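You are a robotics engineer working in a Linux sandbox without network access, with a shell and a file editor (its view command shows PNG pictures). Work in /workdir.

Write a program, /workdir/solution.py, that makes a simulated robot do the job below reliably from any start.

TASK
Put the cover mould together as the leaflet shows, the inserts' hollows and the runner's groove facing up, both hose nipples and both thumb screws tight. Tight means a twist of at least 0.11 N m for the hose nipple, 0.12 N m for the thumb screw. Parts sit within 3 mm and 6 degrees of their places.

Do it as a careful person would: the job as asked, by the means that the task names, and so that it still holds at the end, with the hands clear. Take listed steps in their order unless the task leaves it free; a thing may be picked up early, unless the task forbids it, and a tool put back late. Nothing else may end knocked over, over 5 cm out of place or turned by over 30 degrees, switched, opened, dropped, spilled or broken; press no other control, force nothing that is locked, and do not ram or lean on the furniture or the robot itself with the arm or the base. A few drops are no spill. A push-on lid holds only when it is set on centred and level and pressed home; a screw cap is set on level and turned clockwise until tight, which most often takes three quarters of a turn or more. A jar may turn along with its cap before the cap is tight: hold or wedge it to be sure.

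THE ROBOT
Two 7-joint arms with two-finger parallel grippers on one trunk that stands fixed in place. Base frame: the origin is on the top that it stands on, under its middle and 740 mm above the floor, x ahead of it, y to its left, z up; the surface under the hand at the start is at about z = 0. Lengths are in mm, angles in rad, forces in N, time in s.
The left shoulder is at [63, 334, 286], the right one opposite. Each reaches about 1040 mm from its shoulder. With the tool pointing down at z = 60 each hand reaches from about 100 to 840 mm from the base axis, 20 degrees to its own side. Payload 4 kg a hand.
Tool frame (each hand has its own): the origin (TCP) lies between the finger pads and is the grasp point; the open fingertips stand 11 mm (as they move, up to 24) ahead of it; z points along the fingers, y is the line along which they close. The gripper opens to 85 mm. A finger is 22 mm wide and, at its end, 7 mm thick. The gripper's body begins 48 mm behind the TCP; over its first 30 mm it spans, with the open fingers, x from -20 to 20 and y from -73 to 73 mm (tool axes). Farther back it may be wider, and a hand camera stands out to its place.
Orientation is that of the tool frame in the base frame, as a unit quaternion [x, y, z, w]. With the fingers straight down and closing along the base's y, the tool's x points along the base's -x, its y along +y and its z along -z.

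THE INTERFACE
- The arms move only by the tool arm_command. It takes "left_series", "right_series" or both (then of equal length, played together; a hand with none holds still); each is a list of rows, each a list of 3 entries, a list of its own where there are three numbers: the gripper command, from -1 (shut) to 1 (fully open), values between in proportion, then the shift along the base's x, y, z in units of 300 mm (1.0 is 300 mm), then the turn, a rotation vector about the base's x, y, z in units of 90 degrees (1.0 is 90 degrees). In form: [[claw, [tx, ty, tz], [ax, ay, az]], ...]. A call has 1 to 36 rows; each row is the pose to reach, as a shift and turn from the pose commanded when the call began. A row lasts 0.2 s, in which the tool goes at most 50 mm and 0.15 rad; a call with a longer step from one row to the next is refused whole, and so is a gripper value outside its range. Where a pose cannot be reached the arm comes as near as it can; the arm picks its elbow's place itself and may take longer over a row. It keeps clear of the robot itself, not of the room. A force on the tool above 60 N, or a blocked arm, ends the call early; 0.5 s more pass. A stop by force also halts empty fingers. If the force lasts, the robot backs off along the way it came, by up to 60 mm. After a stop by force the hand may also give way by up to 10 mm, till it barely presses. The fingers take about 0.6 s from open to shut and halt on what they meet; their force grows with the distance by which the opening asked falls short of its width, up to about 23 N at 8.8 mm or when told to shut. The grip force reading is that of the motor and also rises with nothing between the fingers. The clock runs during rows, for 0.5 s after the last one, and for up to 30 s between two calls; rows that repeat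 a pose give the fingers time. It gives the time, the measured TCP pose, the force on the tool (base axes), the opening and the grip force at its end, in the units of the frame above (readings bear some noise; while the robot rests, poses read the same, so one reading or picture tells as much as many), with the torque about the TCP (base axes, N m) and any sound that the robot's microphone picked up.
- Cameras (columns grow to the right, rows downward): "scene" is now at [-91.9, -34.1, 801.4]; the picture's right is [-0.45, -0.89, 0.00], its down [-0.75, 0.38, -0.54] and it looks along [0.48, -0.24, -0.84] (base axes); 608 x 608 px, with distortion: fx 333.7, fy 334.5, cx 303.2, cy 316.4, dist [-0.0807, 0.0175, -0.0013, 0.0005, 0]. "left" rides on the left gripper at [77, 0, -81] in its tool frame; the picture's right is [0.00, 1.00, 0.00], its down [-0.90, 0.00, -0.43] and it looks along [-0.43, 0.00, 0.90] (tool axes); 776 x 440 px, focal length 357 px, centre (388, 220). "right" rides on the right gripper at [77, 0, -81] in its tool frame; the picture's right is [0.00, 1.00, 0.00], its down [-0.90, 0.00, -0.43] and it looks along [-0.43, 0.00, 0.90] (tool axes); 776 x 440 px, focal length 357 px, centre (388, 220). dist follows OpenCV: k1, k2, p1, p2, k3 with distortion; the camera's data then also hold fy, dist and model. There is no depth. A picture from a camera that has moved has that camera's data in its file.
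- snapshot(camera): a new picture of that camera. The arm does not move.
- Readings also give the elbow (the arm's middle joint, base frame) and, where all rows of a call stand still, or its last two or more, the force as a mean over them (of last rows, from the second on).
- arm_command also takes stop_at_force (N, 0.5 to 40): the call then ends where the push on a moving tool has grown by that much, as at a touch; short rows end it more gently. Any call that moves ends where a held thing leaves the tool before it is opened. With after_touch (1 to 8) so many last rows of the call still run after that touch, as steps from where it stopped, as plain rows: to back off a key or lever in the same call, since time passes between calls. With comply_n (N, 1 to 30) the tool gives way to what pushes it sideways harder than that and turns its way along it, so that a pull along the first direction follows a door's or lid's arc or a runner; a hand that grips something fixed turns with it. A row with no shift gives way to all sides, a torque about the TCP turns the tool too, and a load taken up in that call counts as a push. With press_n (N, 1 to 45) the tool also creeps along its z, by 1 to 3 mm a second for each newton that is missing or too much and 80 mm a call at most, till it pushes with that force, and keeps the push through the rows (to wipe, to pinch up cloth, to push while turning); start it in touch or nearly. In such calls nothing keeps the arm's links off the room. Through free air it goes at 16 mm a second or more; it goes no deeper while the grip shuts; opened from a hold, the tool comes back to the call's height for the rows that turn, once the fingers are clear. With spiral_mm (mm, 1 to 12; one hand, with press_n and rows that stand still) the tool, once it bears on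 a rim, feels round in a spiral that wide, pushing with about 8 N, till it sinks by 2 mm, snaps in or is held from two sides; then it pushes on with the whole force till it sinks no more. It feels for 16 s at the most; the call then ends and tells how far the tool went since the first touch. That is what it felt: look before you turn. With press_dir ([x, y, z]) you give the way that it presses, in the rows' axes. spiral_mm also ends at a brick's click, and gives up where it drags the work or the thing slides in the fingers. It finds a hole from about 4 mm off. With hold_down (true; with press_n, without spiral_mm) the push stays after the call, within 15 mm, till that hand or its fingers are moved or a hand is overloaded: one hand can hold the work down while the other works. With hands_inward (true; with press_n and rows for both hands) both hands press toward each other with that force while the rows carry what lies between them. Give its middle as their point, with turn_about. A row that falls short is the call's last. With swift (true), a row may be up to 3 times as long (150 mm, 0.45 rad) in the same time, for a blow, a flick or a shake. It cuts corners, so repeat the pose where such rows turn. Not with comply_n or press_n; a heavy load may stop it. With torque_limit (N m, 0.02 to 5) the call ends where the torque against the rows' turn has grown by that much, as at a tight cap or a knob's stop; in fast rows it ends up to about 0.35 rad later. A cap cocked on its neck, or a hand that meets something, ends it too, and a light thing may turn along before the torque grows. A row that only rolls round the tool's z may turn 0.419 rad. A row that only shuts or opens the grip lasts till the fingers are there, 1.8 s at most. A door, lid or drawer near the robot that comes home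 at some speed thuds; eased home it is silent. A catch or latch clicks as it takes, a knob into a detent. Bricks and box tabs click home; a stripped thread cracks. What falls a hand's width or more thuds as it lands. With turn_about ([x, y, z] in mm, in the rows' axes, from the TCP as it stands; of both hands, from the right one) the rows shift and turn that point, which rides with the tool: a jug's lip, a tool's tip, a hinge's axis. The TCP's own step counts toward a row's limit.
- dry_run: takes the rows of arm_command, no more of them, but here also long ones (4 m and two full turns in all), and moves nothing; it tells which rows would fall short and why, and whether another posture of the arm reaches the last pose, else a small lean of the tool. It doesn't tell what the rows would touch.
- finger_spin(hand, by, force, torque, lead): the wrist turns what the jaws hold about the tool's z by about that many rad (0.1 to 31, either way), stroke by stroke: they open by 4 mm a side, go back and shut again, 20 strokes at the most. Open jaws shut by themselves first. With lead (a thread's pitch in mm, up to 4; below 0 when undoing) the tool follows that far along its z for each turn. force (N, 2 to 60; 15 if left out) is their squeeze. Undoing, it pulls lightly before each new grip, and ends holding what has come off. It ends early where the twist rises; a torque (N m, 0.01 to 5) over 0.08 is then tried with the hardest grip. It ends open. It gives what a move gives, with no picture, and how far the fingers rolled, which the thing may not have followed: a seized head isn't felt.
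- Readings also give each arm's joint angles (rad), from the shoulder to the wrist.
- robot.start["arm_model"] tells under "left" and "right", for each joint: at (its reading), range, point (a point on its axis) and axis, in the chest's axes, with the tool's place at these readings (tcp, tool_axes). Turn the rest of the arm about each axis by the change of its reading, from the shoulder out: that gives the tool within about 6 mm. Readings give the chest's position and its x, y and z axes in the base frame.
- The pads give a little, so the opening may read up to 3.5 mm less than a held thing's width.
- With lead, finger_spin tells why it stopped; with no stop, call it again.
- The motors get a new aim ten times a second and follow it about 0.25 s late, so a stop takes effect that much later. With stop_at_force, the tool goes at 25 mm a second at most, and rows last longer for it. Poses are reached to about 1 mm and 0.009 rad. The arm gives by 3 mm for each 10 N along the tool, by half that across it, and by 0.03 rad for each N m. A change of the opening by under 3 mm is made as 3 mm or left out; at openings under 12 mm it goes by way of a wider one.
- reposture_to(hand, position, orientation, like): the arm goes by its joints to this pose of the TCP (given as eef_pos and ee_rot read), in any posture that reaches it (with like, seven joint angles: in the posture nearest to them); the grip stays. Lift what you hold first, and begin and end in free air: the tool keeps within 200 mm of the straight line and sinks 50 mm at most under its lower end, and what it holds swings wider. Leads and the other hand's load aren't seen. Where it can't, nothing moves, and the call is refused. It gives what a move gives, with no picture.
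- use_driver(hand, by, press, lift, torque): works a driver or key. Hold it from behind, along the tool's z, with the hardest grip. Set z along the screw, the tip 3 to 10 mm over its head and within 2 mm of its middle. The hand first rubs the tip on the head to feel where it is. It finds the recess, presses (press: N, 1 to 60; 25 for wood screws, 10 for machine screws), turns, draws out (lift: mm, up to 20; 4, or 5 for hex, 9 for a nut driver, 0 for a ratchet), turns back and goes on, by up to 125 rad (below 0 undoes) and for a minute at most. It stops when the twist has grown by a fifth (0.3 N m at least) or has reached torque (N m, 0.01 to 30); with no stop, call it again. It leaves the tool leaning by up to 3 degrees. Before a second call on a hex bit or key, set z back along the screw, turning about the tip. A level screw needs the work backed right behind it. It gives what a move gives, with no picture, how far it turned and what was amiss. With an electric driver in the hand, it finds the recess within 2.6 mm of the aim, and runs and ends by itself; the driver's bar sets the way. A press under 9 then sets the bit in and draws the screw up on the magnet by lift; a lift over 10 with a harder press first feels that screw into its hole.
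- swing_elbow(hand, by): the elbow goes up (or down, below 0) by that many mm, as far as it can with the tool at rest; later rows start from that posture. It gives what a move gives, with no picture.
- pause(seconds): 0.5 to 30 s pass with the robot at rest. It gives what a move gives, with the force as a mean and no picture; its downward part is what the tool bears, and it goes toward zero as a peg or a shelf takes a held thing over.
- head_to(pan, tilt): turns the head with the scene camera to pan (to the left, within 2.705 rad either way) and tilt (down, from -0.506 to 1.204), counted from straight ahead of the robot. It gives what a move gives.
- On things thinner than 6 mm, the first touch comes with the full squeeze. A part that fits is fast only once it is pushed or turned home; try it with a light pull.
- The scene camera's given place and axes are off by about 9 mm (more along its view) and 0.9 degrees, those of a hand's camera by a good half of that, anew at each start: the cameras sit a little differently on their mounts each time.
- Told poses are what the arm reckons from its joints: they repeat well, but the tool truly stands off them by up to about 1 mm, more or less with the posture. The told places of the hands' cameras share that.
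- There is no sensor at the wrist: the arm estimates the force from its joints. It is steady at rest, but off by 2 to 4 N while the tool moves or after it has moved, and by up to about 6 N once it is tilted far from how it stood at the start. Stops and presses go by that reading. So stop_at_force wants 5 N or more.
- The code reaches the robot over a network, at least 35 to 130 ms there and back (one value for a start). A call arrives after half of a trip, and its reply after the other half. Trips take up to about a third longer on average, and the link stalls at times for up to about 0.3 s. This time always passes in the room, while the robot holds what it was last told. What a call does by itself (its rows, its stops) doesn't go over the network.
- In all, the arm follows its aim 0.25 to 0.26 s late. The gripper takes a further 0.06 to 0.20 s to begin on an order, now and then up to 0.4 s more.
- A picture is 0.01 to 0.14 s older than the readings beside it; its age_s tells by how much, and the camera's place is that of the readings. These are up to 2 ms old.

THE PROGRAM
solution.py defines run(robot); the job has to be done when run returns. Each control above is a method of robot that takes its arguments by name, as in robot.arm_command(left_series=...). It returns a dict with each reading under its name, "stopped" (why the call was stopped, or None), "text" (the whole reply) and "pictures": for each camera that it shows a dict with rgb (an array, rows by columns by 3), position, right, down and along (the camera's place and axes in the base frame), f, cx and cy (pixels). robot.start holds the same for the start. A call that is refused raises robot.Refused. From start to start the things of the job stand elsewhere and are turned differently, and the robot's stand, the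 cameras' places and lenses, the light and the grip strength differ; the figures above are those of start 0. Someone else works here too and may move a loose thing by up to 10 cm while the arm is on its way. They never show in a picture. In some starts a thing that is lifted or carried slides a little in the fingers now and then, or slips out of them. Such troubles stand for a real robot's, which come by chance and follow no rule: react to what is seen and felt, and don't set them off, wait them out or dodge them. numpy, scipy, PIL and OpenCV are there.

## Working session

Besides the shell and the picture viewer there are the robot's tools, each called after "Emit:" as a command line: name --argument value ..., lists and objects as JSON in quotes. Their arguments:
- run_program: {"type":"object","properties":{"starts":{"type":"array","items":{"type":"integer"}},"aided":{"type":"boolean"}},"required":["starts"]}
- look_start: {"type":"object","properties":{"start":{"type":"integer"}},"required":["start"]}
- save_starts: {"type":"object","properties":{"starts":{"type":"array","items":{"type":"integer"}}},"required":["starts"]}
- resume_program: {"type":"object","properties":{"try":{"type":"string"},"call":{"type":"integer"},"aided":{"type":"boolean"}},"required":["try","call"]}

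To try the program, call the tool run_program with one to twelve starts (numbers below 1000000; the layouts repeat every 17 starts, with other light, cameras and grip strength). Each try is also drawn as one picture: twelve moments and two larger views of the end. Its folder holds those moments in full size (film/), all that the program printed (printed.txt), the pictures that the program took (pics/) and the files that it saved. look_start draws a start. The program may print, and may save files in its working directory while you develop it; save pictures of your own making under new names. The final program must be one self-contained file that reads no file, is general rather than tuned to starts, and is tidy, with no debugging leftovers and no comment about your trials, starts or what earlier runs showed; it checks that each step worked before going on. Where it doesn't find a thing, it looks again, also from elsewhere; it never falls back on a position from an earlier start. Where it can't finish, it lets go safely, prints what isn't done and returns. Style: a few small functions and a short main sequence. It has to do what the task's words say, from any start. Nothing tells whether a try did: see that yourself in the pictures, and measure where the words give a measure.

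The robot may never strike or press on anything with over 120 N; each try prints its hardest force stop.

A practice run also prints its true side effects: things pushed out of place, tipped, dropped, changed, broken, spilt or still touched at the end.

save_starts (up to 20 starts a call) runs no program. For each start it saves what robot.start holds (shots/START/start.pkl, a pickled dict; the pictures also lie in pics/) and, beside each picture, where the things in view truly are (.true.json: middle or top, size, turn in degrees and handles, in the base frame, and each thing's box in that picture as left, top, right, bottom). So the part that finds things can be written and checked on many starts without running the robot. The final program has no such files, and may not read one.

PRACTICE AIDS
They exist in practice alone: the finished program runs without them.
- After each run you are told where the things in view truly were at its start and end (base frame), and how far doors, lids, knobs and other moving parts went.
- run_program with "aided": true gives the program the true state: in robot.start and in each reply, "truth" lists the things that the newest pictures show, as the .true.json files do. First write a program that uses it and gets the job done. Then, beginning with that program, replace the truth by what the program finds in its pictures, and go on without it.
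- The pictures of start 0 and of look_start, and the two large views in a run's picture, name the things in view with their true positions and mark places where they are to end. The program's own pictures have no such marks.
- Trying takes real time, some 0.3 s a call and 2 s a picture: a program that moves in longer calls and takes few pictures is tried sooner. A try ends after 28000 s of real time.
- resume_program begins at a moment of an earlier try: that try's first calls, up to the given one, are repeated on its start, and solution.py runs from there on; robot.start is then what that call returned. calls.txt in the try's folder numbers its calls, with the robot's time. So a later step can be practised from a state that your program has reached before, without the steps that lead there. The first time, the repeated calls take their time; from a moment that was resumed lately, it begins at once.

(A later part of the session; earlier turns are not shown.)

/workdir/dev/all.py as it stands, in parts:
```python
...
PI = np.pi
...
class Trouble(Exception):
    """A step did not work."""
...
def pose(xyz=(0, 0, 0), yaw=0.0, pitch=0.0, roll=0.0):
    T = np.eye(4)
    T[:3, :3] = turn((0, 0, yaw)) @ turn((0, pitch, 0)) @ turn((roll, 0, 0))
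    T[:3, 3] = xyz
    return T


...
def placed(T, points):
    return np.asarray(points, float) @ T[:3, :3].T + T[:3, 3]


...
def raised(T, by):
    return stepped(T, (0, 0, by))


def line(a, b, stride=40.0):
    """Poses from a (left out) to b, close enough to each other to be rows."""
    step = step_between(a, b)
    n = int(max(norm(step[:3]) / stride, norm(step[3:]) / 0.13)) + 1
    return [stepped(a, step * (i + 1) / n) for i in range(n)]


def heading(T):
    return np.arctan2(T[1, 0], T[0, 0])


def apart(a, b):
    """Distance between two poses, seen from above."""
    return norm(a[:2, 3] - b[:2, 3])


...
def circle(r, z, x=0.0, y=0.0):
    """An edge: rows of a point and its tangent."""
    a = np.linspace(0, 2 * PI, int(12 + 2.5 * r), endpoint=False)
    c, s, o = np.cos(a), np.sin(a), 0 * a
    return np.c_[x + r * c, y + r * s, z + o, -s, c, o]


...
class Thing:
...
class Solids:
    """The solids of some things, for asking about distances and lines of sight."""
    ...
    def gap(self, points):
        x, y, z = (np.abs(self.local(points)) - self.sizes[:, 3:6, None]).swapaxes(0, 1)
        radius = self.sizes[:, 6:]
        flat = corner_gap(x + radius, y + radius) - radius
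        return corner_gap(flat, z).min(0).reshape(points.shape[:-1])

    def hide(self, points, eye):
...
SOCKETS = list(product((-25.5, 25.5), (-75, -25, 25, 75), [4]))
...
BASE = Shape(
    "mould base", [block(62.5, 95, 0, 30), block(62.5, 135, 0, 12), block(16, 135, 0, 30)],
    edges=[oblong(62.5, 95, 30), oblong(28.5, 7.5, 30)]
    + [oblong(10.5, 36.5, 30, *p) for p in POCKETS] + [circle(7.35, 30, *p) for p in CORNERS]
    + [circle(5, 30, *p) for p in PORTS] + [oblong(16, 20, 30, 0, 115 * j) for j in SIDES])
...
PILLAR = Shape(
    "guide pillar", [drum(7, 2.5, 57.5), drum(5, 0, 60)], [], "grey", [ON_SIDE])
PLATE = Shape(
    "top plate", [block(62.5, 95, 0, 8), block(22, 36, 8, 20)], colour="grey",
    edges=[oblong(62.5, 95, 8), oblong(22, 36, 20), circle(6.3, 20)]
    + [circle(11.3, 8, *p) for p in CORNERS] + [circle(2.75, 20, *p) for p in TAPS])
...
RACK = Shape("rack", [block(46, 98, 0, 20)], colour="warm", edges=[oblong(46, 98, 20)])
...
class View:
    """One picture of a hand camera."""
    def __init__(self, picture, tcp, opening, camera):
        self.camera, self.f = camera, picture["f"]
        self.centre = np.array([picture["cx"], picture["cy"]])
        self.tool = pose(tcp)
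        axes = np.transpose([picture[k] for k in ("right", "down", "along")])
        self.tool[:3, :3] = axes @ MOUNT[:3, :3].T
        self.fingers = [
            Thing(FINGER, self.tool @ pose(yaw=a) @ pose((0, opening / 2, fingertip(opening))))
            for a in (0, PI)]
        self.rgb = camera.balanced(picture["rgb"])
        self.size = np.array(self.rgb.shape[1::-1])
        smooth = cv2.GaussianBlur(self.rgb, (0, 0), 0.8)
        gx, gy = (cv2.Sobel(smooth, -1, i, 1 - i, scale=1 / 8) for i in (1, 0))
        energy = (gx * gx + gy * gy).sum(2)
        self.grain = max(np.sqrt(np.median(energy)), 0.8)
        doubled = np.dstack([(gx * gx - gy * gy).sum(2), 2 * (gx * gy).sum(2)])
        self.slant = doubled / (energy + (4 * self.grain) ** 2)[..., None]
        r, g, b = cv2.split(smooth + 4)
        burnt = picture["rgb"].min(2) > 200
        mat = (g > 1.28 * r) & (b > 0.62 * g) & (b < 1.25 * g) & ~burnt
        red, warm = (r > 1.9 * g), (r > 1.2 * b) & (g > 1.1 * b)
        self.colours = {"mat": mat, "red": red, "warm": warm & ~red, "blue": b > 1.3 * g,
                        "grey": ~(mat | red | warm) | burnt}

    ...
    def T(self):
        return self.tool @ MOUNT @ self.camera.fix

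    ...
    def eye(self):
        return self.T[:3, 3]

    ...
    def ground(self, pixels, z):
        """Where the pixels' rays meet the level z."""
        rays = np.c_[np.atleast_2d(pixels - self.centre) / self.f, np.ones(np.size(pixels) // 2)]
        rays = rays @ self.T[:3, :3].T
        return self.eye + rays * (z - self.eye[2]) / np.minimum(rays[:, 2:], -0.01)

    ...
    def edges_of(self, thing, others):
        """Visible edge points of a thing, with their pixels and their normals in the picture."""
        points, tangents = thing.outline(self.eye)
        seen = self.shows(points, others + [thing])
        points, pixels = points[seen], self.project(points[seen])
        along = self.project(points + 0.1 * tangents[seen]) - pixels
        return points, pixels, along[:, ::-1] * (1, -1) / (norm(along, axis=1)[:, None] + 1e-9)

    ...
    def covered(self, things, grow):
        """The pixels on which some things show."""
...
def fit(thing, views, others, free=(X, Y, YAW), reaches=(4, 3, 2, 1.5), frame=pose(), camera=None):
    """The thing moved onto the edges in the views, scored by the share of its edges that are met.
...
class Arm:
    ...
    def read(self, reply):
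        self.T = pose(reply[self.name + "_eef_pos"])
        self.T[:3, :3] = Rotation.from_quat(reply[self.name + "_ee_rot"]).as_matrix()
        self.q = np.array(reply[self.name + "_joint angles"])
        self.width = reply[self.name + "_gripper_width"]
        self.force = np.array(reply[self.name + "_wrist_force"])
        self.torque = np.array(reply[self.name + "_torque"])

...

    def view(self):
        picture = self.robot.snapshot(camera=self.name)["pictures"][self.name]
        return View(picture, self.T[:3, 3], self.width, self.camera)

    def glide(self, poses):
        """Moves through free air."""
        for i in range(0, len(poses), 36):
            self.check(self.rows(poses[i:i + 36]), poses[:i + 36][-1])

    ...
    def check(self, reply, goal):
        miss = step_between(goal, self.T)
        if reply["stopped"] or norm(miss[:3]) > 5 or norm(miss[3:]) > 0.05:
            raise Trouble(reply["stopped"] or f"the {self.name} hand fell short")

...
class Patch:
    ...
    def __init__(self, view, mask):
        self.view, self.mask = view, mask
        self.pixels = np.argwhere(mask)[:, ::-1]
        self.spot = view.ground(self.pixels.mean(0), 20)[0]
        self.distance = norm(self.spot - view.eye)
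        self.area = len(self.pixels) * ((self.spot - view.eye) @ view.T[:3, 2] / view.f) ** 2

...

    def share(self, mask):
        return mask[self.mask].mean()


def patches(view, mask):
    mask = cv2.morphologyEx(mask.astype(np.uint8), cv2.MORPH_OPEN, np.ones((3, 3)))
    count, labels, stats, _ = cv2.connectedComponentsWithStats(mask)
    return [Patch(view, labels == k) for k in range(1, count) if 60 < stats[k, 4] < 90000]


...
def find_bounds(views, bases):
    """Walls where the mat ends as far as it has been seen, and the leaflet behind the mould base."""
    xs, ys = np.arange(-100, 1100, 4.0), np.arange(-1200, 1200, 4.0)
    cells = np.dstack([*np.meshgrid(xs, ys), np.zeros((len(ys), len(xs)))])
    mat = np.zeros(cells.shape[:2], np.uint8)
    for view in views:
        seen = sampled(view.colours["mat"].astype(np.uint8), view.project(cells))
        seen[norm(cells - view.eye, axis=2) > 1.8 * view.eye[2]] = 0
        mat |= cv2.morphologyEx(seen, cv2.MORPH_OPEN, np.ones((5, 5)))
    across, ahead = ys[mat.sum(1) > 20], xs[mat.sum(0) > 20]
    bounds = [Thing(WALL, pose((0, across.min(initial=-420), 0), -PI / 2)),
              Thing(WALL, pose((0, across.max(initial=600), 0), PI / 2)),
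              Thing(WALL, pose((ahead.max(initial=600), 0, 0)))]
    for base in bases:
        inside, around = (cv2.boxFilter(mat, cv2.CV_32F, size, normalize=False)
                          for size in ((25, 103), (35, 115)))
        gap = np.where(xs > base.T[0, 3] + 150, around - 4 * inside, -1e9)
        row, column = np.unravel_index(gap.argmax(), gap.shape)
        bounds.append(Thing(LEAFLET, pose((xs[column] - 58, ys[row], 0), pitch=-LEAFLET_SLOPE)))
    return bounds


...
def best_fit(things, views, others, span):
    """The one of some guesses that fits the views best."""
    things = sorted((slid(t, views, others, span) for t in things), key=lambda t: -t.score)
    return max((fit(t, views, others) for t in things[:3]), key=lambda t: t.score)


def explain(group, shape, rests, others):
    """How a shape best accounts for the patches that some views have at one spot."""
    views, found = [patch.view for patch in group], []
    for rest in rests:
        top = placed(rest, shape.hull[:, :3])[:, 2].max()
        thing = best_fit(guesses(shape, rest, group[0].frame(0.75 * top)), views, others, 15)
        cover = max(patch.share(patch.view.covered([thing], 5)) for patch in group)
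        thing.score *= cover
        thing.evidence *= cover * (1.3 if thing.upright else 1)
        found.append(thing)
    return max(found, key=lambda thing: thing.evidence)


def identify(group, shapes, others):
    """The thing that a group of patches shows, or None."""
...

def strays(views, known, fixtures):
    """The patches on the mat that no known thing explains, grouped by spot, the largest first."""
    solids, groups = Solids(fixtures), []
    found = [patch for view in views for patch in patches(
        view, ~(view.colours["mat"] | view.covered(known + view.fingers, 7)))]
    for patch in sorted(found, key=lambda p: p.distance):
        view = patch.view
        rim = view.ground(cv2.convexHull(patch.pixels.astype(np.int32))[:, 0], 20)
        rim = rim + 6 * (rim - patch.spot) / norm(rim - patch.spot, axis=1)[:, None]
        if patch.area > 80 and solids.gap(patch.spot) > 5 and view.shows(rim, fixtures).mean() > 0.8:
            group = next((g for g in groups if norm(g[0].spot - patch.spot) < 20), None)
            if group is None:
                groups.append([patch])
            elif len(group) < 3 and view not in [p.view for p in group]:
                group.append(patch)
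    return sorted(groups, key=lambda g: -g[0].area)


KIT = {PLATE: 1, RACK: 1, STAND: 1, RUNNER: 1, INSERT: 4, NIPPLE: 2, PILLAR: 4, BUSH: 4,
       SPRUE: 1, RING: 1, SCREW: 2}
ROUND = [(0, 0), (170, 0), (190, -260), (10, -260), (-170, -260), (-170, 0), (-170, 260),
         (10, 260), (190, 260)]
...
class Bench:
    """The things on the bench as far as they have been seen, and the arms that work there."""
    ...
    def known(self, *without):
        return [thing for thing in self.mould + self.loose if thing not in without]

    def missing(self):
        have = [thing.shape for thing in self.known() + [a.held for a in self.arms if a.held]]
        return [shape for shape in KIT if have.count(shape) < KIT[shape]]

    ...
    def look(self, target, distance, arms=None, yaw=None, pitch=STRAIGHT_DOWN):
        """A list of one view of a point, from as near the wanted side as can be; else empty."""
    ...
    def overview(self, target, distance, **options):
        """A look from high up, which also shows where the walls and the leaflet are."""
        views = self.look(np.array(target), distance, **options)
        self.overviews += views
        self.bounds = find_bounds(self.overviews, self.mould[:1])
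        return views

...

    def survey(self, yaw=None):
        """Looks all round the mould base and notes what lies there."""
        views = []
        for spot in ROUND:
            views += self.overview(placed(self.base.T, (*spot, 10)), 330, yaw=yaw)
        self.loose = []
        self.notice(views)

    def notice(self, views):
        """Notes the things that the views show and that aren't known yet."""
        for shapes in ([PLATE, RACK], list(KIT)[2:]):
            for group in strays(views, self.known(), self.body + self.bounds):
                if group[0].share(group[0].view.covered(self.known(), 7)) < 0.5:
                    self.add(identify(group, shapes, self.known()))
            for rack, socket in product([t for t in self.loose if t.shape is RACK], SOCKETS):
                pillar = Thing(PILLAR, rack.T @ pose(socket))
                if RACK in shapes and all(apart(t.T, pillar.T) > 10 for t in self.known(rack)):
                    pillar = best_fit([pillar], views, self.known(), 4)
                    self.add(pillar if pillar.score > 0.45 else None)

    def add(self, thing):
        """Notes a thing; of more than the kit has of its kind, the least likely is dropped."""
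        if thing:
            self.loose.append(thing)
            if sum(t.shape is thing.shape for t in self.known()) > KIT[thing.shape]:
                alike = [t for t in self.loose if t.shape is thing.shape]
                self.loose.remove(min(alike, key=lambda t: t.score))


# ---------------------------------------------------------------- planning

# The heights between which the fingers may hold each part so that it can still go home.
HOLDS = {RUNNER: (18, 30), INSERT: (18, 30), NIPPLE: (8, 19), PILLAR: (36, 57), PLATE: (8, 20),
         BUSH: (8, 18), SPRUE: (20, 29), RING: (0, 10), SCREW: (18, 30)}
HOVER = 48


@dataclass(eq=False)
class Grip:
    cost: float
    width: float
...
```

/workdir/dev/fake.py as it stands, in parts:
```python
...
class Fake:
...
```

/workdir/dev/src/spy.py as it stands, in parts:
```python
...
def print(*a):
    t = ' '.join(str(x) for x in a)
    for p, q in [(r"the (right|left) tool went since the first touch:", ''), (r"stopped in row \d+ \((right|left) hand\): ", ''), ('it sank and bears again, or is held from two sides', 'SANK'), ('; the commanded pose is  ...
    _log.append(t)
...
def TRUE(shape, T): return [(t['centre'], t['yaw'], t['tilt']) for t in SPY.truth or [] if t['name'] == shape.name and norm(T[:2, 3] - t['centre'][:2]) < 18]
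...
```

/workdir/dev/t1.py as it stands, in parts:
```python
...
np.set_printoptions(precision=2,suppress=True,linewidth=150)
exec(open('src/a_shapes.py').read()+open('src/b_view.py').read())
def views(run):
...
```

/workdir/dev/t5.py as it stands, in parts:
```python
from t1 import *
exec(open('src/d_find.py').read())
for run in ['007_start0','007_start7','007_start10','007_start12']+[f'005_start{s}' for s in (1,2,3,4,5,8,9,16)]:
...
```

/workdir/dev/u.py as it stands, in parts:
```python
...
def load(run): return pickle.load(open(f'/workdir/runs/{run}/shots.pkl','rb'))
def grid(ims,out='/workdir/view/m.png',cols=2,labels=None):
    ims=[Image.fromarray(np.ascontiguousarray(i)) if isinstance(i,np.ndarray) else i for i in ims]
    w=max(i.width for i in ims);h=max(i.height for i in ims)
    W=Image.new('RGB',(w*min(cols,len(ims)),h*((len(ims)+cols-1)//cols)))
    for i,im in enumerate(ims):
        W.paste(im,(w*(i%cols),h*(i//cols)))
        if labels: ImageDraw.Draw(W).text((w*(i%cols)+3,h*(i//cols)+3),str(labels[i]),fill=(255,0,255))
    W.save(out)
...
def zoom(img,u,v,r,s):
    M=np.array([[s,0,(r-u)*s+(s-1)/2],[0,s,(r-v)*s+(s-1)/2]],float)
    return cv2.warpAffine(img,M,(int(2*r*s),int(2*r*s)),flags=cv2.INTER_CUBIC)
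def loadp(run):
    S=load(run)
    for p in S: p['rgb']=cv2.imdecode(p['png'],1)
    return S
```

```bash
cd /workdir; for s in 7 10; do grep -v -E "above|hand \[|host|pre " runs/008_start$s/log.txt | cut -c1-200; done
```

```text
SG -1.0
calib [299.48 -19.73 0 ] 0.0354 0.94 [-1.23 -2.87 0.83 0.21 0.3 -1.61]
calib [300.23 -20.04 0 ] 0.0017 0.95 [-2.17 -0.89 1.04 0.43 0.25 0.31]
calib [300.23 -20.02 0 ] -0.0001 0.96 [-2.63 -1.13 1.24 0.4 0.32 0.42]
calib [300.18 -20.05 0 ] -0.0008 0.97 [-2.79 -0.97 1.54 0.45 0.35 0.46]
calib [300.17 -20.01 0 ] -0.0005 0.97 [-2.72 -1.07 1.53 0.43 0.34 0.44]
   ? [ 456. -152.] 1288 3 [('stand', 0.47), ('runner bar*', 0.26), ('hose nipple*', 0.14)]
missing ['guide bush']
== hose nipple right [171.16 24.37 20. ] lean 0.00 w 21.2 # 39
  pressed {} [ 0.15 0.45 -0.6 -0.08 0.08 0.19] [-0.3 1.1 7.8] 21.6
  stroke 0 q7 1.595 -1.164 turned 229 tz -0.01 -0.01 0.05 0.0 F [0 1. 3.] w 21.6 [-0.05 1.05 0.1 ] []
   #65 arm_command {'press_n': 4, 'torque_limit': 0.2} 4.1s ['the torque grew by the amount asked']
  stroke 1 q7 0.815 -0.328 turned 101 tz -0.15 -0.05 -0.18 -0.14 F [-0.2 0.2 0.3] w 21.6 [-0.55 0.45 -1. ] []
   #75 arm_command {'press_n': 4, 'torque_limit': 0.2} 3.2s ['the torque grew by the amount asked']
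  stroke 2 q7 1.166 0.305 turned 74 tz -0.08 -0.05 -0.13 -0.12 F [0.3 0.2 0.2] w 21.6 [ 0.25 0.95 -1.2 ] []
   #85 arm_command {'press_n': 4, 'torque_limit': 0.2} 1.2s ['the torque grew by the amount asked']
  stroke 3 q7 1.433 1.286 turned 11 tz -0.14 -0.1 -0.02 0.01 F [-0.1 -0.3 0.3] w 21.6 [ 0.25 0.45 -1.2 ] []
   #95 arm_command {'press_n': 4, 'torque_limit': 0.2} 6.9s ['the torque grew by the amount asked']
  stroke 4 q7 1.805 -0.593 turned 203 tz -0.08 -0.05 -0.2 -0.13 F [0.1 0.2 0.2] w 21.6 [ 0.05 0.55 -1.2 ] []
   #105 arm_command {'press_n': 4, 'torque_limit': 0.2} 6.1s ['the torque grew by the amount asked']
  stroke 5 q7 1.093 -0.777 turned 163 tz -0.02 -0.04 -0.16 -0.1 F [-0.3 0.2 0 ] w 22.0 [ 0.35 0.45 -1.2 ] []
   #115 arm_command {'press_n': 4, 'torque_limit': 0.2} 1.5s ['the torque grew by the amount asked']
  stroke 6 q7 1.028 0.752 turned 23 tz -0.12 -0.13 -0.02 -0.01 F [0.1 0 0.1] w 22.0 [ 0.15 0.55 -1.2 ] []
   #125 arm_command {'press_n': 4, 'torque_limit': 0.2} 3.8s ['the torque grew by the amount asked']
  stroke 7 q7 1.642 0.456 turned 96 tz -0.12 -0.13 -0.02 -0.02 F [0.1 0.1 0.1] w 21.6 [ 0.05 0.05 -1.2 ] []
  stroke 8 q7 1.534 -1.152 turned 229 tz 0.12 0.12 -0.03 -0.23 F [ 0.8 -1.9 6.4] w 22.0 [ 1.05 -0.65 -1.2 ] []
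  stroke 9 q7 0.904 -1.747 turned 229 tz 0.02 0.02 -0.04 -0.19 F [ 0.1 -1.5 4.7] w 22.0 [-0.25 -0.55 -1.2 ] []
  stroke 10 q7 0.679 -1.976 turned 229 tz -0.21 -0.21 0.06 -0.07 F [-1.8 -0.8 8.6] w 21.6 [-0.25 -0.25 -1.2 ] []
  stroke 11 q7 0.623 -2.018 turned 229 tz -0.03 -0.02 0.09 -0.13 F [-1.5 0.8 5. ] w 21.6 [-0.35 -0.15 -1.1 ] []
  seat [-0.23 0.28 0 0 0 0 ] 0.51 []
== hose nipple right [ 164.13 -101.29 20. ] lean 0.00 w 21.2 # 172
  pressed {} [ 0.32 -0.3 -1. 0.07 0.09 0.18] [-2.2 -1.9 8.1] 21.6
   #183 finger_spin {'hand': 'right', 'by': 31, 'force': 15, 'torque': 0.16, 'lead': 1.25} 71.2s ['fingers rolled: 16.93', 'strokes: 6']
  spun [0.02 0.5 2.6 ] [ 0.5 0.2 -3.1] [-0.1 0.21 -0.16] 32.8 []
   #185 finger_spin {'hand': 'right', 'by': 31, 'force': 15, 'torque': 0.16, 'lead': 1.25} 24.2s ['fingers rolled: 1.658', 'strokes: 3', 'stopped: the twist at the wrist rose to the torque asked for']
  spun [0.72 0.3 3.1 ] [-1. 0.1 -0.7] [ 0 -0.1 -0.12] 32.8 []
   #192 arm_command {'press_n': 4, 'torque_limit': 0.2} 0.8s ['the torque grew by the amount asked']
  stroke 0 q7 1.216 1.194 turned 1 tz -0.08 -0.11 -0.24 -0.15 F [0.6 0.2 0.2] w 22.0 [0.82 0.6 3.1 ] []
   #202 arm_command {'press_n': 4, 'torque_limit': 0.2} 0.9s ['the torque grew by the amount asked']
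  stroke 1 q7 1.84 1.777 turned 4 tz -0.04 -0.06 -0.12 -0.03 F [-0.4 0.6 0.2] w 22.0 [0.52 1.1 3.5 ] []
   #212 arm_command {'press_n': 4, 'torque_limit': 0.2} 1.0s ['the torque grew by the amount asked']
  stroke 2 q7 1.969 1.881 turned 6 tz -0.14 -0.1 -0.1 -0.05 F [ 0.1 -0.1 0.3] w 21.6 [0.82 1.4 3.4 ] []
  seat [-0.17 -0.02 0 0 0 0 ] 0.55 []
== sprue bush right [ 475.01 -328.73 15. ] lean 0.00 w 24 # 219
  pressed {} [ 0.03 0.01 0.7 -0.1 0.13 0.03] [-3.5 -1.4 7.5] 23.7
  seat [-0.2 0.17 0 0 0 0 ] 0.83 [([448.0, -10.0, 15.0], -139.0, 0)]
== locating ring right [ 546.13 -290.91 5. ] lean 0.00 w 57.4 # 234
   #236 reposture_to {'hand': 'right'} 2.3s ['heard: thud, thud']
  pressed {} [ 0.72 0.69 -0.4 -0.11 -0.46 -0.16] [-1.6 -1.5 8.3] 57.2
TROUBLE the right hand fell short
   ? [380. 416.] 2091 1 [('rack', 0.36)]
   ? [ 465. -274.] 272 2 [('thumb screw', 0.39), ('sprue bush*', 0.33), ('guide pillar*', 0.24)]
TROUBLE no plan
   ? [347. 420.] 3221 1 [('rack', 0.34)]
   ? [ 465. -275.] 267 2 [('thumb screw', 0.45), ('sprue bush*', 0.36), ('cavity insert*', 0.22)]
TROUBLE no plan
   ? [ 455. -148.] 1269 3 [('stand', 0.46), ('runner bar*', 0.23), ('hose nipple*', 0.12)]
   ? [ 465. -275.] 275 2 [('thumb screw*', 0.42), ('sprue bush*', 0.37), ('guide pillar', 0.2)]
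TROUBLE no plan
Traceback (most recent call last):
  File "solution.py", line 1232, in run
    _run(SPY)
    ~~~~^^^^^
  File "solution.py", line 1190, in run
    if seat.shape in (NIPPLE,SPRUE,RING,SCREW): fill(bench, seat)
                                                ~~~~^^^^^^^^^^^^^
  File "solution.py", line 1133, in fill
StopIteration

robot time 634.5 calls 314 pictures 74 cpu 76
SG -1.0
calib [299.21 -22.2 0 ] 0.0082 0.89 [-0.35 -0.43 -8.32 -0.49 0.23 -0.3 ]
calib [299.88 -19.51 0 ] 0.0246 0.94 [ 2.14 3.05 -8.07 -0.02 0.35 -1.24]
calib [298.93 -20.09 0 ] -0.0018 0.95 [ 0.63 2.23 -7.89 0 0.35 0.3 ]
calib [298.89 -20.04 0 ] -0.0041 0.95 [ 0.05 2.1 -7.64 -0.01 0.43 0.48]
calib [298.97 -20.02 0 ] -0.001 0.95 [ 0.61 1.93 -7.66 -0.05 0.37 0.26]
   ? [319. 263.] 2151 3 [('cavity insert', 0.46), ('guide pillar*', 0.19)]
   ? [ 62. 145.] 1653 2 [('cavity insert', 0.47), ('guide pillar*', 0.26)]
   ? [ 455. -151.] 1286 3 [('stand', 0.43), ('runner bar*', 0.23), ('hose nipple*', 0.13)]
missing ['cavity insert']
== hose nipple right [ 443.91 -271.89 20. ] lean 0.00 w 21.2 # 39
   #45 arm_command {} 1.4s ['the held thing left the tool']
TROUBLE the held thing left the tool
== hose nipple right [185.74 9.8 20. ] lean 0.00 w 21.2 # 47
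  pressed {} [ 0.17 0.27 -0.7 0.08 0.08 -0.13] [-1. -0.3 7.9] 21.6
  stroke 0 q7 1.58 -1.166 turned 229 tz 0.13 0.13 0.12 0.22 F [0.4 1.1 3.1] w 21.6 [-0.03 -0.13 2. ] []
   #73 arm_command {'press_n': 4, 'torque_limit': 0.2} 8.0s ['the torque grew by the amount asked']
  stroke 1 q7 0.869 -1.511 turned 202 tz -0.07 0.0 0.03 0.05 F [-0.1 0.2 0.2] w 21.6 [ 0.17 -0.23 0.6 ] []
   #83 arm_command {'press_n': 4, 'torque_limit': 0.2} 4.7s ['the torque grew by the amount asked']
  stroke 2 q7 0.778 -0.215 turned 86 tz -0.18 -0.05 0.14 0.13 F [-0.1 0.2 0.2] w 21.6 [-0.23 -0.23 0.3 ] []
  stroke 3 q7 1.246 -1.431 turned 229 tz 0.08 0.05 -0.01 0.01 F [-0.2 0.1 0.1] w 22.0 [-0.03 -0.33 -0.2 ] []
  stroke 4 q7 0.82 -1.836 turned 229 tz 0.09 0.15 -0.05 0.12 F [-0.3 -0.2 3. ] w 22.0 [-0.23 -0.53 -0.8 ] []
   #113 arm_command {'press_n': 4, 'torque_limit': 0.2} 1.0s ['the torque grew by the amount asked']
  stroke 5 q7 0.635 0.532 turned 9 tz 0.07 -0.04 -0.15 -0.17 F [-0.3 0.2 0.2] w 21.6 [-0.13 0.17 -0.8 ] []
   #123 arm_command {'press_n': 4, 'torque_limit': 0.2} 4.1s ['the torque grew by the amount asked']
  stroke 6 q7 1.511 0.297 turned 93 tz 0.06 0.01 -0.06 0.07 F [-0.2 0.2 0.1] w 21.6 [-0.13 -0.13 -0.8 ] []
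   #133 arm_command {'press_n': 4, 'torque_limit': 0.2} 1.0s ['the torque grew by the amount asked']
  stroke 7 q7 1.445 1.377 turned 5 tz -0.04 -0.03 -0.11 0.06 F [1.8 0.2 0.1] w 21.6 [-0.13 0.17 -0.7 ] []
   #143 arm_command {'press_n': 4, 'torque_limit': 0.2} 0.9s ['the torque grew by the amount asked']
  stroke 8 q7 1.932 1.895 turned 3 tz -0.01 -0.03 0.03 0.04 F [0 0 0.1] w 22.0 [-0.93 -0.63 -1. ] []
  stroke 9 q7 1.986 -0.998 turned 229 tz 0.03 -0.02 0.31 0.08 F [ 1.3 -1.4 0.6] w 22.0 [ 0.17 -0.03 -0.9 ] []
  stroke 10 q7 0.979 -1.97 turned 229 tz 0.01 0.19 0.16 0.1 F [0.2 0 0.1] w 21.6 [-0.23 -0.03 -0.8 ] []
   #169 arm_command {} 3.7s ['the right upper arm leant on something, up to 15 N']
   #170 pause {'seconds': 0.6} 1.2s ['the right upper arm leant on something, up to 11 N']
   #171 arm_command {} 0.9s ['the right upper arm leant on something, up to 14 N']
   #172 pause {'seconds': 0.6} 1.2s ['the right upper arm leant on something, up to 14 N']
   #173 arm_command {'press_n': 4} 6.6s ['the right upper arm leant on something, up to 14 N']
  stroke 11 q7 0.887 -2.21 turned 230 tz -0.04 -0.05 0.18 0.13 F [-0.1 0.5 -0.1] w 21.6 [-0.33 -0.33 -0.7 ] []
  seat [-0.19 -0.04 0 0 0 0 ] 0.65 []
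   ? [394. 391.] 3705 1 [('rack', 0.32), ('top plate', 0.16)]
   ? [ 61. 145.] 1657 3 [('cavity insert', 0.48), ('guide pillar*', 0.22)]
== hose nipple right [ 444.26 -270.94 20. ] lean 0.00 w 21.2 # 200
  pressed {} [ 0.15 -0.33 -1. 0.3 0.2 0.13] [-1.5 -1.4 8.9] 22.0
   #213 finger_spin {'hand': 'right', 'by': 31, 'force': 15, 'torque': 0.16, 'lead': 1.25} 70.7s ['fingers rolled: 16.93', 'strokes: 6']
  spun [-0.15 -0.43 2.4 ] [0.9 0.3 1.7] [-0.09 0.25 -0.11] 33.7 []
   #215 finger_spin {'hand': 'right', 'by': 31, 'force': 15, 'torque': 0.16, 'lead': 1.25} 24.3s ['fingers rolled: 1.676', 'strokes: 3', 'stopped: the twist at the wrist rose to the torque asked for']
  spun [-0.15 -0.53 2. ] [0.5 0.1 1.3] [-0.08 0.01 0.04] 32.8 []
   #222 arm_command {'press_n': 4, 'torque_limit': 0.2} 0.9s ['the torque grew by the amount asked']
  stroke 0 q7 1.143 1.089 turned 3 tz -0.14 -0.1 -0.17 0.0 F [0.3 1. 0 ] w 21.6 [ 0.35 -0.03 2.4 ] []
   #232 arm_command {'press_n': 4, 'torque_limit': 0.2} 1.0s ['the torque grew by the amount asked']
  stroke 1 q7 1.899 1.815 turned 5 tz 0.05 0.05 0.01 0.13 F [-0.5 -0.3 0.3] w 21.6 [-0.15 -0.13 2.2 ] []
   #242 arm_command {'press_n': 4, 'torque_limit': 0.2} 10.5s ['the torque grew by the amount asked']
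  stroke 2 q7 1.99 -1.281 turned 227 tz 0.12 0.15 0.0 0.08 F [-0.9 0.5 0.1] w 22.0 [-0.35 -0.33 -2.2 ] []
  seat [-0.28 0.54 0 0 0 0 ] 0.61 []
== sprue bush right [124.67 11.9 15. ] lean 0.00 w 24 # 249
   #255 arm_command {} 1.2s ['the held thing left the tool']
TROUBLE the held thing left the tool
   ? [394. 391.] 3716 1 [('rack', 0.32), ('top plate', 0.13)]
   ? [319. 264.] 2141 3 [('cavity insert', 0.41), ('guide pillar*', 0.23)]
   ? [ 454. -147.] 1275 3 [('stand', 0.44), ('runner bar*', 0.21), ('hose nipple*', 0.15)]
   ? [ 346. -298.] 267 1 [('cavity insert*', 0.91), ('guide pillar*', 0.47), ('thumb screw*', 0.29)]
== sprue bush right [125.09 8.22 15. ] lean 0.00 w 24 # 279
  pressed {} [ 0.34 -0.07 0.1 -0.11 0.11 -0.03] [0.6 0.1 7.2] 23.6
  seat [ 0.04 0.34 0 0 0 0 ] 0.77 [([452.0, 17.0, 15.0], -106.0, 0)]
== locating ring right [ 543.88 -281.48 5. ] lean 0.00 w 57.4 # 292
  pressed {} [ 0.22 0.36 0 0 0 -0.21] [-2. 0.6 7.5] 57.2
  seat [-0.01 0.23 0 0 0 -0.7 ] 0.91 [([452.0, 17.0, 25.0], -91.0, 0)]
== thumb screw right [163.53 -52.48 14.85] lean 0.00 w 17.8 # 305
  pressed {} [-0.15 -0.54 2.1 0.02 0.11 0.31] [-0.1 0.5 9. ] 17.6
   #316 arm_command {'press_n': 15, 'spiral_mm': 2.5} 6.6s [' [-3.4, -1.9, -2.6]', 'SANK']
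  pressed {'spiral_mm': 2.5} [-3.55 -2.04 -0.5 0.54 -1.81 0.43] [1.7 0.8 2.9] 17.6
   #322 arm_command {'press_n': 4, 'torque_limit': 0.2} 1.2s ['the torque grew by the amount asked']
  stroke 0 q7 1.96 1.751 turned 15 tz -0.13 -0.17 -0.09 -0.12 F [0.1 0.4 0.2] w 18.0 [-3.55 -1.84 4.3 ] []
  stroke 1 q7 1.944 -1.213 turned 229 tz -0.05 0.02 -0.05 0.01 F [ 1.7 -1.7 4.5] w 18.0 [-2.75 -2.94 3.5 ] []
  stroke 2 q7 1.196 -1.948 turned 229 tz 0.05 -0.03 0.05 0.02 F [3.3 1.1 1.9] w 18.0 [-2.55 -2.14 2.4 ] []
   #352 arm_command {'press_n': 4, 'torque_limit': 0.2} 2.0s ['the torque grew by the amount asked']
  stroke 3 q7 1.054 0.658 turned 29 tz -0.06 -0.07 -0.02 0.04 F [0.4 0.2 0 ] w 18.0 [-2.85 -1.54 1.7 ] []
  stroke 4 q7 1.681 -1.466 turned 229 tz 0.05 -0.01 0.02 -0.09 F [-1.2 -0.8 2.7] w 18.0 [-2.75 -2.04 0.8 ] []
  stroke 5 q7 1.152 -1.976 turned 229 tz 0.04 0.04 -0.03 -0.03 F [-0.5 -3.3 3.1] w 18.0 [-2.55 -2.34 -0.9 ] []
   #382 arm_command {'press_n': 4, 'torque_limit': 0.2} 5.7s ['the torque grew by the amount asked']
  stroke 6 q7 1.044 -1.545 turned 187 tz 0.04 0.02 0.02 -0.1 F [1.3 0.3 0.3] w 18.0 [-2.15 -2.24 -0.9 ] []
   #392 arm_command {'press_n': 4, 'torque_limit': 0.2} 3.6s ['the torque grew by the amount asked']
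  stroke 7 q7 1.166 0.14 turned 65 tz -0.08 -0.1 0.02 0.03 F [0.1 0 0.2] w 17.6 [-2.55 -2.04 -0.9 ] []
   #402 arm_command {'press_n': 4, 'torque_limit': 0.2} 3.5s ['the torque grew by the amount asked']
  stroke 8 q7 1.876 0.831 turned 64 tz -0.15 -0.13 -0.07 -0.09 F [0.4 0.5 0.3] w 18.0 [-2.55 -1.54 -1. ] []
  stroke 9 q7 1.929 -1.555 turned 229 tz 0.07 0.01 0.08 0.02 F [0.9 0.4 0.6] w 18.0 [-2.45 -2.04 -1.3 ] []
  stroke 10 q7 1.515 -1.892 turned 230 tz 0.03 -0.08 0.09 -0.01 F [-1. -0.5 5.3] w 18.0 [-2.25 -1.74 -1.3 ] []
  stroke 11 q7 1.403 -1.99 turned 229 tz 0.01 -0.01 0.16 0.1 F [ 1.6 -2.4 1.9] w 17.6 [-2.15 -2.04 -1.2 ] []
  seat [ 0.06 0.21 0 0 0 0 ] 0.17 []
== thumb screw right [ 112.24 -226.13 14.85] lean 0.45 w 17.8 # 439
  pressed {} [-0.21 0.04 2.51 -0.09 -0.01 0.11] [ 0.2 -1.6 8.7] 18.0
   #450 arm_command {'press_n': 15, 'spiral_mm': 2.5} 6.5s [' [-3.0, -1.6, -3.0]', 'SANK']
  pressed {'spiral_mm': 2.5} [-3.11 -1.56 -0.39 0.7 -1.81 -0.34] [2.2 1.6 3. ] 18.0
   #451 finger_spin {'hand': 'right', 'by': 31, 'force': 15, 'torque': 0.17, 'lead': 1.25} 38.8s ['fingers rolled: 4.346', 'strokes: 4', 'stopped: the grip shut on nothing']
  spun [-11.51 -2.96 14.11] [0.9 0.9 2.6] [-0.2 0.55 -0.17] 0.0 []
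   #458 arm_command {'press_n': 4, 'torque_limit': 0.2} 5.4s ['the torque grew by the amount asked']
  stroke 0 q7 2.0 0.213 turned 109 tz -0.2 -0.33 -0.19 -0.22 F [-0.1 0 0.5] w 0.0 [-11.41 -3.06 13.91] []
  stroke 1 q7 1.991 -1.993 turned 232 tz -0.18 -0.06 -0.13 -0.27 F [-0.3 -0.2 2.3] w 0.0 [-11.01 -3.16 13.81] []
   #478 arm_command {'press_n': 4, 'torque_limit': 0.2} 1.6s ['the torque grew by the amount asked']
  stroke 2 q7 2.0 1.443 turned 33 tz -0.04 -0.21 -0.1 -0.26 F [ 0 -0.8 0.7] w 0.0 [-11.31 -2.86 13.31] []
  seat [-3.49 -1.29 0 0 0 0 ] 0.42 []
robot time 976.7 calls 485 pictures 94 cpu 68
```

```bash
cd /workdir/dev; sed -n 230,240p ../runs/008_start7/calls.txt | cut -c1-250; cat > v.py <<'E'
# v.py run n1 n2 ... : montage of the pictures taken at (or just after) these call numbers
import sys
from u import *
S=loadp(sys.argv[1]); ns=[int(a) for a in sys.argv[2:]]
P=[next((p for p in S if p['n']>=n),S[-1]) for n in ns]; k=1 if len(P)<=4 else .66
grid([cv2.resize(p['rgb'],None,fx=k,fy=k,interpolation=cv2.INTER_AREA) for p in P],cols=2 if len(P)<=4 else 3,labels=[(p['n'],p['tp'].round().tolist()) for p in P])
E
python3 v.py 008_start7 26 220 234 238 255 257
```

```text
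230 459.6 s arm_command
231 464.1 s arm_command
232 465.5 s arm_command
233 466.7 s arm_command
234 466.7 s snapshot
235 469.0 s arm_command
236 471.3 s reposture_to
237 472.4 s arm_command
238 472.5 s snapshot
239 475.2 s arm_command
240 476.9 s arm_command
```

View /workdir/view/m.png

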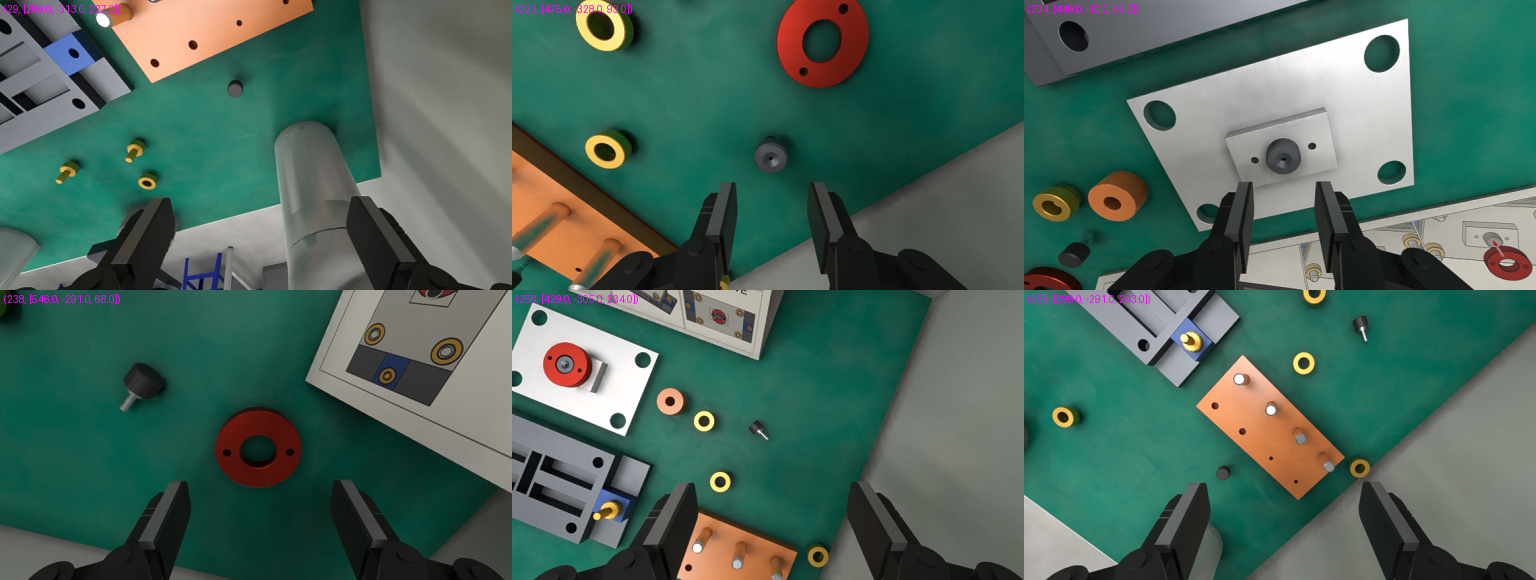

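```bash
cd /workdir/dev; python3 - <<'E'
s=open('src/d_find.py').read()
a=s.index('def strays')
s=s[:a]+'''def strays(views, known, fixtures):
    """The patches on the mat that no known thing explains, grouped by spot, the largest first."""
    solids, found, groups = Solids(fixtures), [], []
    for view in views:
        pixels = np.dstack(np.meshgrid(*(np.arange(1.5, n, 4) for n in view.size)))
        floor = view.ground(pixels.reshape(-1, 2), 1)
        off = solids.hide(floor, view.eye) | (norm(floor - view.eye, axis=1) > 1.7 * view.eye[2])
        off = np.kron(off.reshape(pixels.shape[:2]), np.ones((4, 4), bool))
        found += patches(view, ~(off | view.colours["mat"] | view.covered(known + view.fingers, 7)))
    for patch in sorted(found, key=lambda p: p.distance + 300 * p.is_cut()):
        group = next((g for g in groups if norm(g[0].spot - patch.spot) < 20), None)
        if group is None and patch.area > 80:
            groups.append([patch])
        elif group and len(group) < 3 and patch.view not in [p.view for p in group]:
            group += [patch] * int(0.3 < patch.area / group[0].area < 3)
    return sorted(groups, key=lambda g: (g[0].is_cut(), -g[0].area))
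'''
s=s.replace('''    def share(self, mask):
        return mask[self.mask].mean()
''','''    def share(self, mask):
        return mask[self.pixels[:, 1], self.pixels[:, 0]].mean()

    def is_cut(self):
        return self.share(self.view.rim) > 0
''')
s=s.replace('''        self.view, self.mask = view, mask
        self.pixels = np.argwhere(mask)[:, ::-1]
''','''        self.view, self.pixels = view, np.argwhere(mask)[:, ::-1]
''')
s=s.replace('''        thing.score *= cover
''','''        cover *= Solids(others).gap(placed(thing.T, shape.hull[:, :3])).min() > -3
        thing.score *= cover * min(thing.evidence / 20, 1)
''')
s=s.replace("across.min(initial=-420), 0)","across.min(initial=-420) - 3, 0)")
open('src/d_find.py','w').write(s)
s=open('src/b_view.py').read()
s=s.replace('''        smooth = cv2.GaussianBlur''','''        self.rim = np.pad(self.covered(self.fingers, 11)[2:-2, 2:-2], 2, constant_values=True)
        smooth = cv2.GaussianBlur''')
open('src/b_view.py','w').write(s)
s=open('src/c_arm.py').read()
s=s.replace('''            raise Trouble(reply["stopped"] or f"the {self.name} hand fell short")''','''            print('MISS', miss, self.q)  #D
            raise Trouble(reply["stopped"] or f"the {self.name} hand fell short")''')
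s=s.replace('''    def view(self):''','''    def rise(self, by):
        self.glide(line(self.aim, raised(self.aim, by), 20))

    def press(self, force, depth, **options):
        """Lets the tool sink, by up to about depth, till it pushes with a force."""
        rows = [self.aim] * int(np.clip(6 + depth / 1.5, 6, 36))
        return self.rows(rows, press_n=force, press_dir=[0, 0, -1], **options)

    def view(self):''')
open('src/c_arm.py','w').write(s)
s=open('src/e_bench.py').read()
a=s.index('    def survey(')
s=s[:a]+'''    def survey(self, yaw=None):
        """Looks all round the mould base and notes what lies there."""
        views = []
        for spot in ROUND:
            views += self.overview(placed(self.base.T, (*spot, 10)), 330, yaw=yaw)
        self.update(views)

    def look_round(self, point, distance):
        """Views of a point from three sides."""
        views = self.look(point, distance)
        for view, change in product(views[:], (1.2, -1.2)):
            views += self.look(point, distance, None, heading(view.tool) + PI + change, 0)
        return views

    def update(self, views):
        """Forgets the things in whose place the views show bare mat, and notes missing ones."""
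        for view, thing in product(views, self.loose[:]):
            outline = view.covered([thing], 1)
            if thing in self.loose and len(view.edges_of(thing, [])[0]) > 30:
                if view.colours["mat"][outline].mean() > 0.92:
                    print('  gone', thing.shape.name, thing.middle)  #D
                    self.loose.remove(thing)
        self.notice(views, [PLATE, RACK])
        for rack, socket in product([t for t in self.loose if t.shape is RACK], SOCKETS):
            pillar = Thing(PILLAR, rack.T @ pose(socket))
            if PILLAR in self.missing() and all(apart(t.T, pillar.T) > 10 for t in self.known(rack)):
                pillar = best_fit([pillar], views, self.known(), 4)
                self.add(pillar if pillar.score > 0.45 and pillar.evidence > 25 else None)
        self.notice(views, list(KIT)[2:])

    def notice(self, views, shapes):
        shapes = [shape for shape in shapes if shape in self.missing()]
        for group in strays(views, self.known(), self.body + self.bounds) if shapes else ():
            if group[0].share(group[0].view.covered(self.known(), 7)) < 0.5:
                self.add(identify(group, shapes, self.known()))

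    def add(self, thing):
        """Notes a thing; of more than the kit has of its kind, the least likely is dropped."""
        if thing:
            self.loose.append(thing)
            if len(self.overviews) > 11 or len(self.mould) > 1: print('  found', thing.shape.name, thing.middle, thing.T[:3, 2], round(thing.score, 2), TRUE(thing.shape, thing.T @ pose(thing.shape.middle)))  #D
            if sum(t.shape is thing.shape for t in self.known()) > KIT[thing.shape]:
                alike = [t for t in self.loose if t.shape is thing.shape]
                self.loose.remove(min(alike, key=lambda t: t.score))
'''
open('src/e_bench.py','w').write(s)
E
sh build.sh
cat > h.py <<'E'
"""offline harness: loads the dev build"""
import sys,types,json,time,numpy as np
from fake import Fake
from u import *
S=types.ModuleType('S'); sys.modules['S']=S; exec(open('/workdir/dev/all.py').read()+open('/workdir/dev/src/spy.py').read(),S.__dict__); del S.print
globals().update({k:v for k,v in S.__dict__.items() if k[0]!='_'})
S.SPY=types.SimpleNamespace(truth=[],n=0)
def truth(s): return json.load(open(f'/workdir/shots/{s%17}/pics/000_scene.true.json'))['things']
def baseof(s):
    pil=[t['centre'] for t in truth(s) if t['name']=='guide pillar'][0]; return Thing(BASE,pose((pil[0]-10,pil[1]+193,0)))
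def setup(run,n=16):
    s=int(run.split('start')[1]); P=load(run); b=Bench(Fake(s%17,S)); cams={a.name:a.camera for a in b.arms}
    def mk(p):
        if 'rgb' not in p: p['rgb']=cv2.imdecode(p['png'],1)
        v=View(p,p['tp'],p['w'],cams[p['hand']]); v.n=p.get('n'); v.truth=p.get('truth'); return v
    V=[mk(p) for p in P[:n]]
    base=fit(baseof(s),[v for v in V if v.camera is cams['right']],[],reaches=(14,10,8,6,4,3,2,2,1.5),camera=cams['right'])
    b.mould=[base]; b.bounds=find_bounds(V,[base])
    return b,V,lambda n:mk(next(p for p in P if p['n']>=n))
def show(v,things,box=None,s=1,others=()):
    im=v.rgb.clip(0,255).astype('u1')
    if box is not None: im=zoom(im,*box,s)
    for t in things:
        u=v.edges_of(t,[o for o in others if o is not t])[1]
        if box is not None: u=(u-box[:2]+box[2])*s+(s-1)/2
        for a in u: cv2.circle(im,tuple(int(round(k*16)) for k in a),8,(255,0,255),-1,cv2.LINE_AA,4)
    return im
E
cat > t6.py <<'E'
from h import *
S.DBG=lambda *a:0
for run in sys.argv[1:]:
    b,V,_=setup(run); t=time.time(); b.update(V[-9:])
    print(run,[s.name for s in b.missing()],'low',[(t.shape.name,round(float(t.score),2)) for t in b.loose if t.score<.45 or not t.upright],'off',[(x['name'],x['centre']) for x in truth(int(run.split('start')[1])) if not any(t.shape.name==x['name'] and norm(t.middle-x['centre'])<4 for t in b.known())],round(time.time()-t))
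E
python3 t6.py 008_start7 008_start10 005_start0 005_start1 005_start2 & python3 t6.py 005_start3 005_start4 005_start5 005_start8 005_start9 005_start16; wait
```

```text
008_start7 [] low [('stand', 0.43), ('cavity insert', 0.72)] off [('cavity insert', [189.0, 373.0, 15.0])] 27
008_start10 [] low [('cavity insert', 0.46)] off [('cavity insert', [414.0, 356.0, 15.0])] 31
005_start0 [] low [('cavity insert', 0.53)] off [('cavity insert', [461.0, -51.0, 15.0])] 33
005_start1 [] low [('cavity insert', 0.86), ('hose nipple', 0.63), ('thumb screw', 0.67)] off [('cavity insert', [153.0, 91.0, 15.0])] 29
005_start2 [] low [('cavity insert', 0.37), ('cavity insert', 0.44), ('cavity insert', 0.39), ('cavity insert', 0.37)] off [] 40
005_start3 [] low [('cavity insert', 0.49), ('cavity insert', 0.4), ('stand', 0.44), ('runner bar', 0.38), ('cavity insert', 0.35)] off [('runner bar', [262.0, -162.0, 15.0]), ('cavity insert', [341.0, -145.0, 15.0]), ('cavity insert', [313.0, -256.0, 15.0]), ('cavity insert', [119.0, -235.0, 15.0])] 25
005_start4 [] low [('stand', 0.45)] off [] 26
005_start5 [] low [('thumb screw', 0.72), ('thumb screw', 0.66), ('cavity insert', 0.76)] off [('cavity insert', [488.0, 52.0, 15.0])] 32
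005_start8 [] low [('cavity insert', 0.39), ('runner bar', 0.42), ('cavity insert', 0.45), ('cavity insert', 0.74)] off [('cavity insert', [381.0, -94.0, 15.0]), ('cavity insert', [484.0, 23.0, 15.0])] 48
005_start9 ['thumb screw'] low [] off [] 27
005_start16 ['cavity insert'] low [('top plate', 0.44), ('cavity insert', 0.41), ('cavity insert', 0.36), ('stand', 0.38), ('runner bar', 0.37)] off [('cavity insert', [-11.0, 140.0, 15.0]), ('cavity insert', [416.0, 176.0, 15.0]), ('cavity insert', [121.0, 151.0, 15.0])] 46
```

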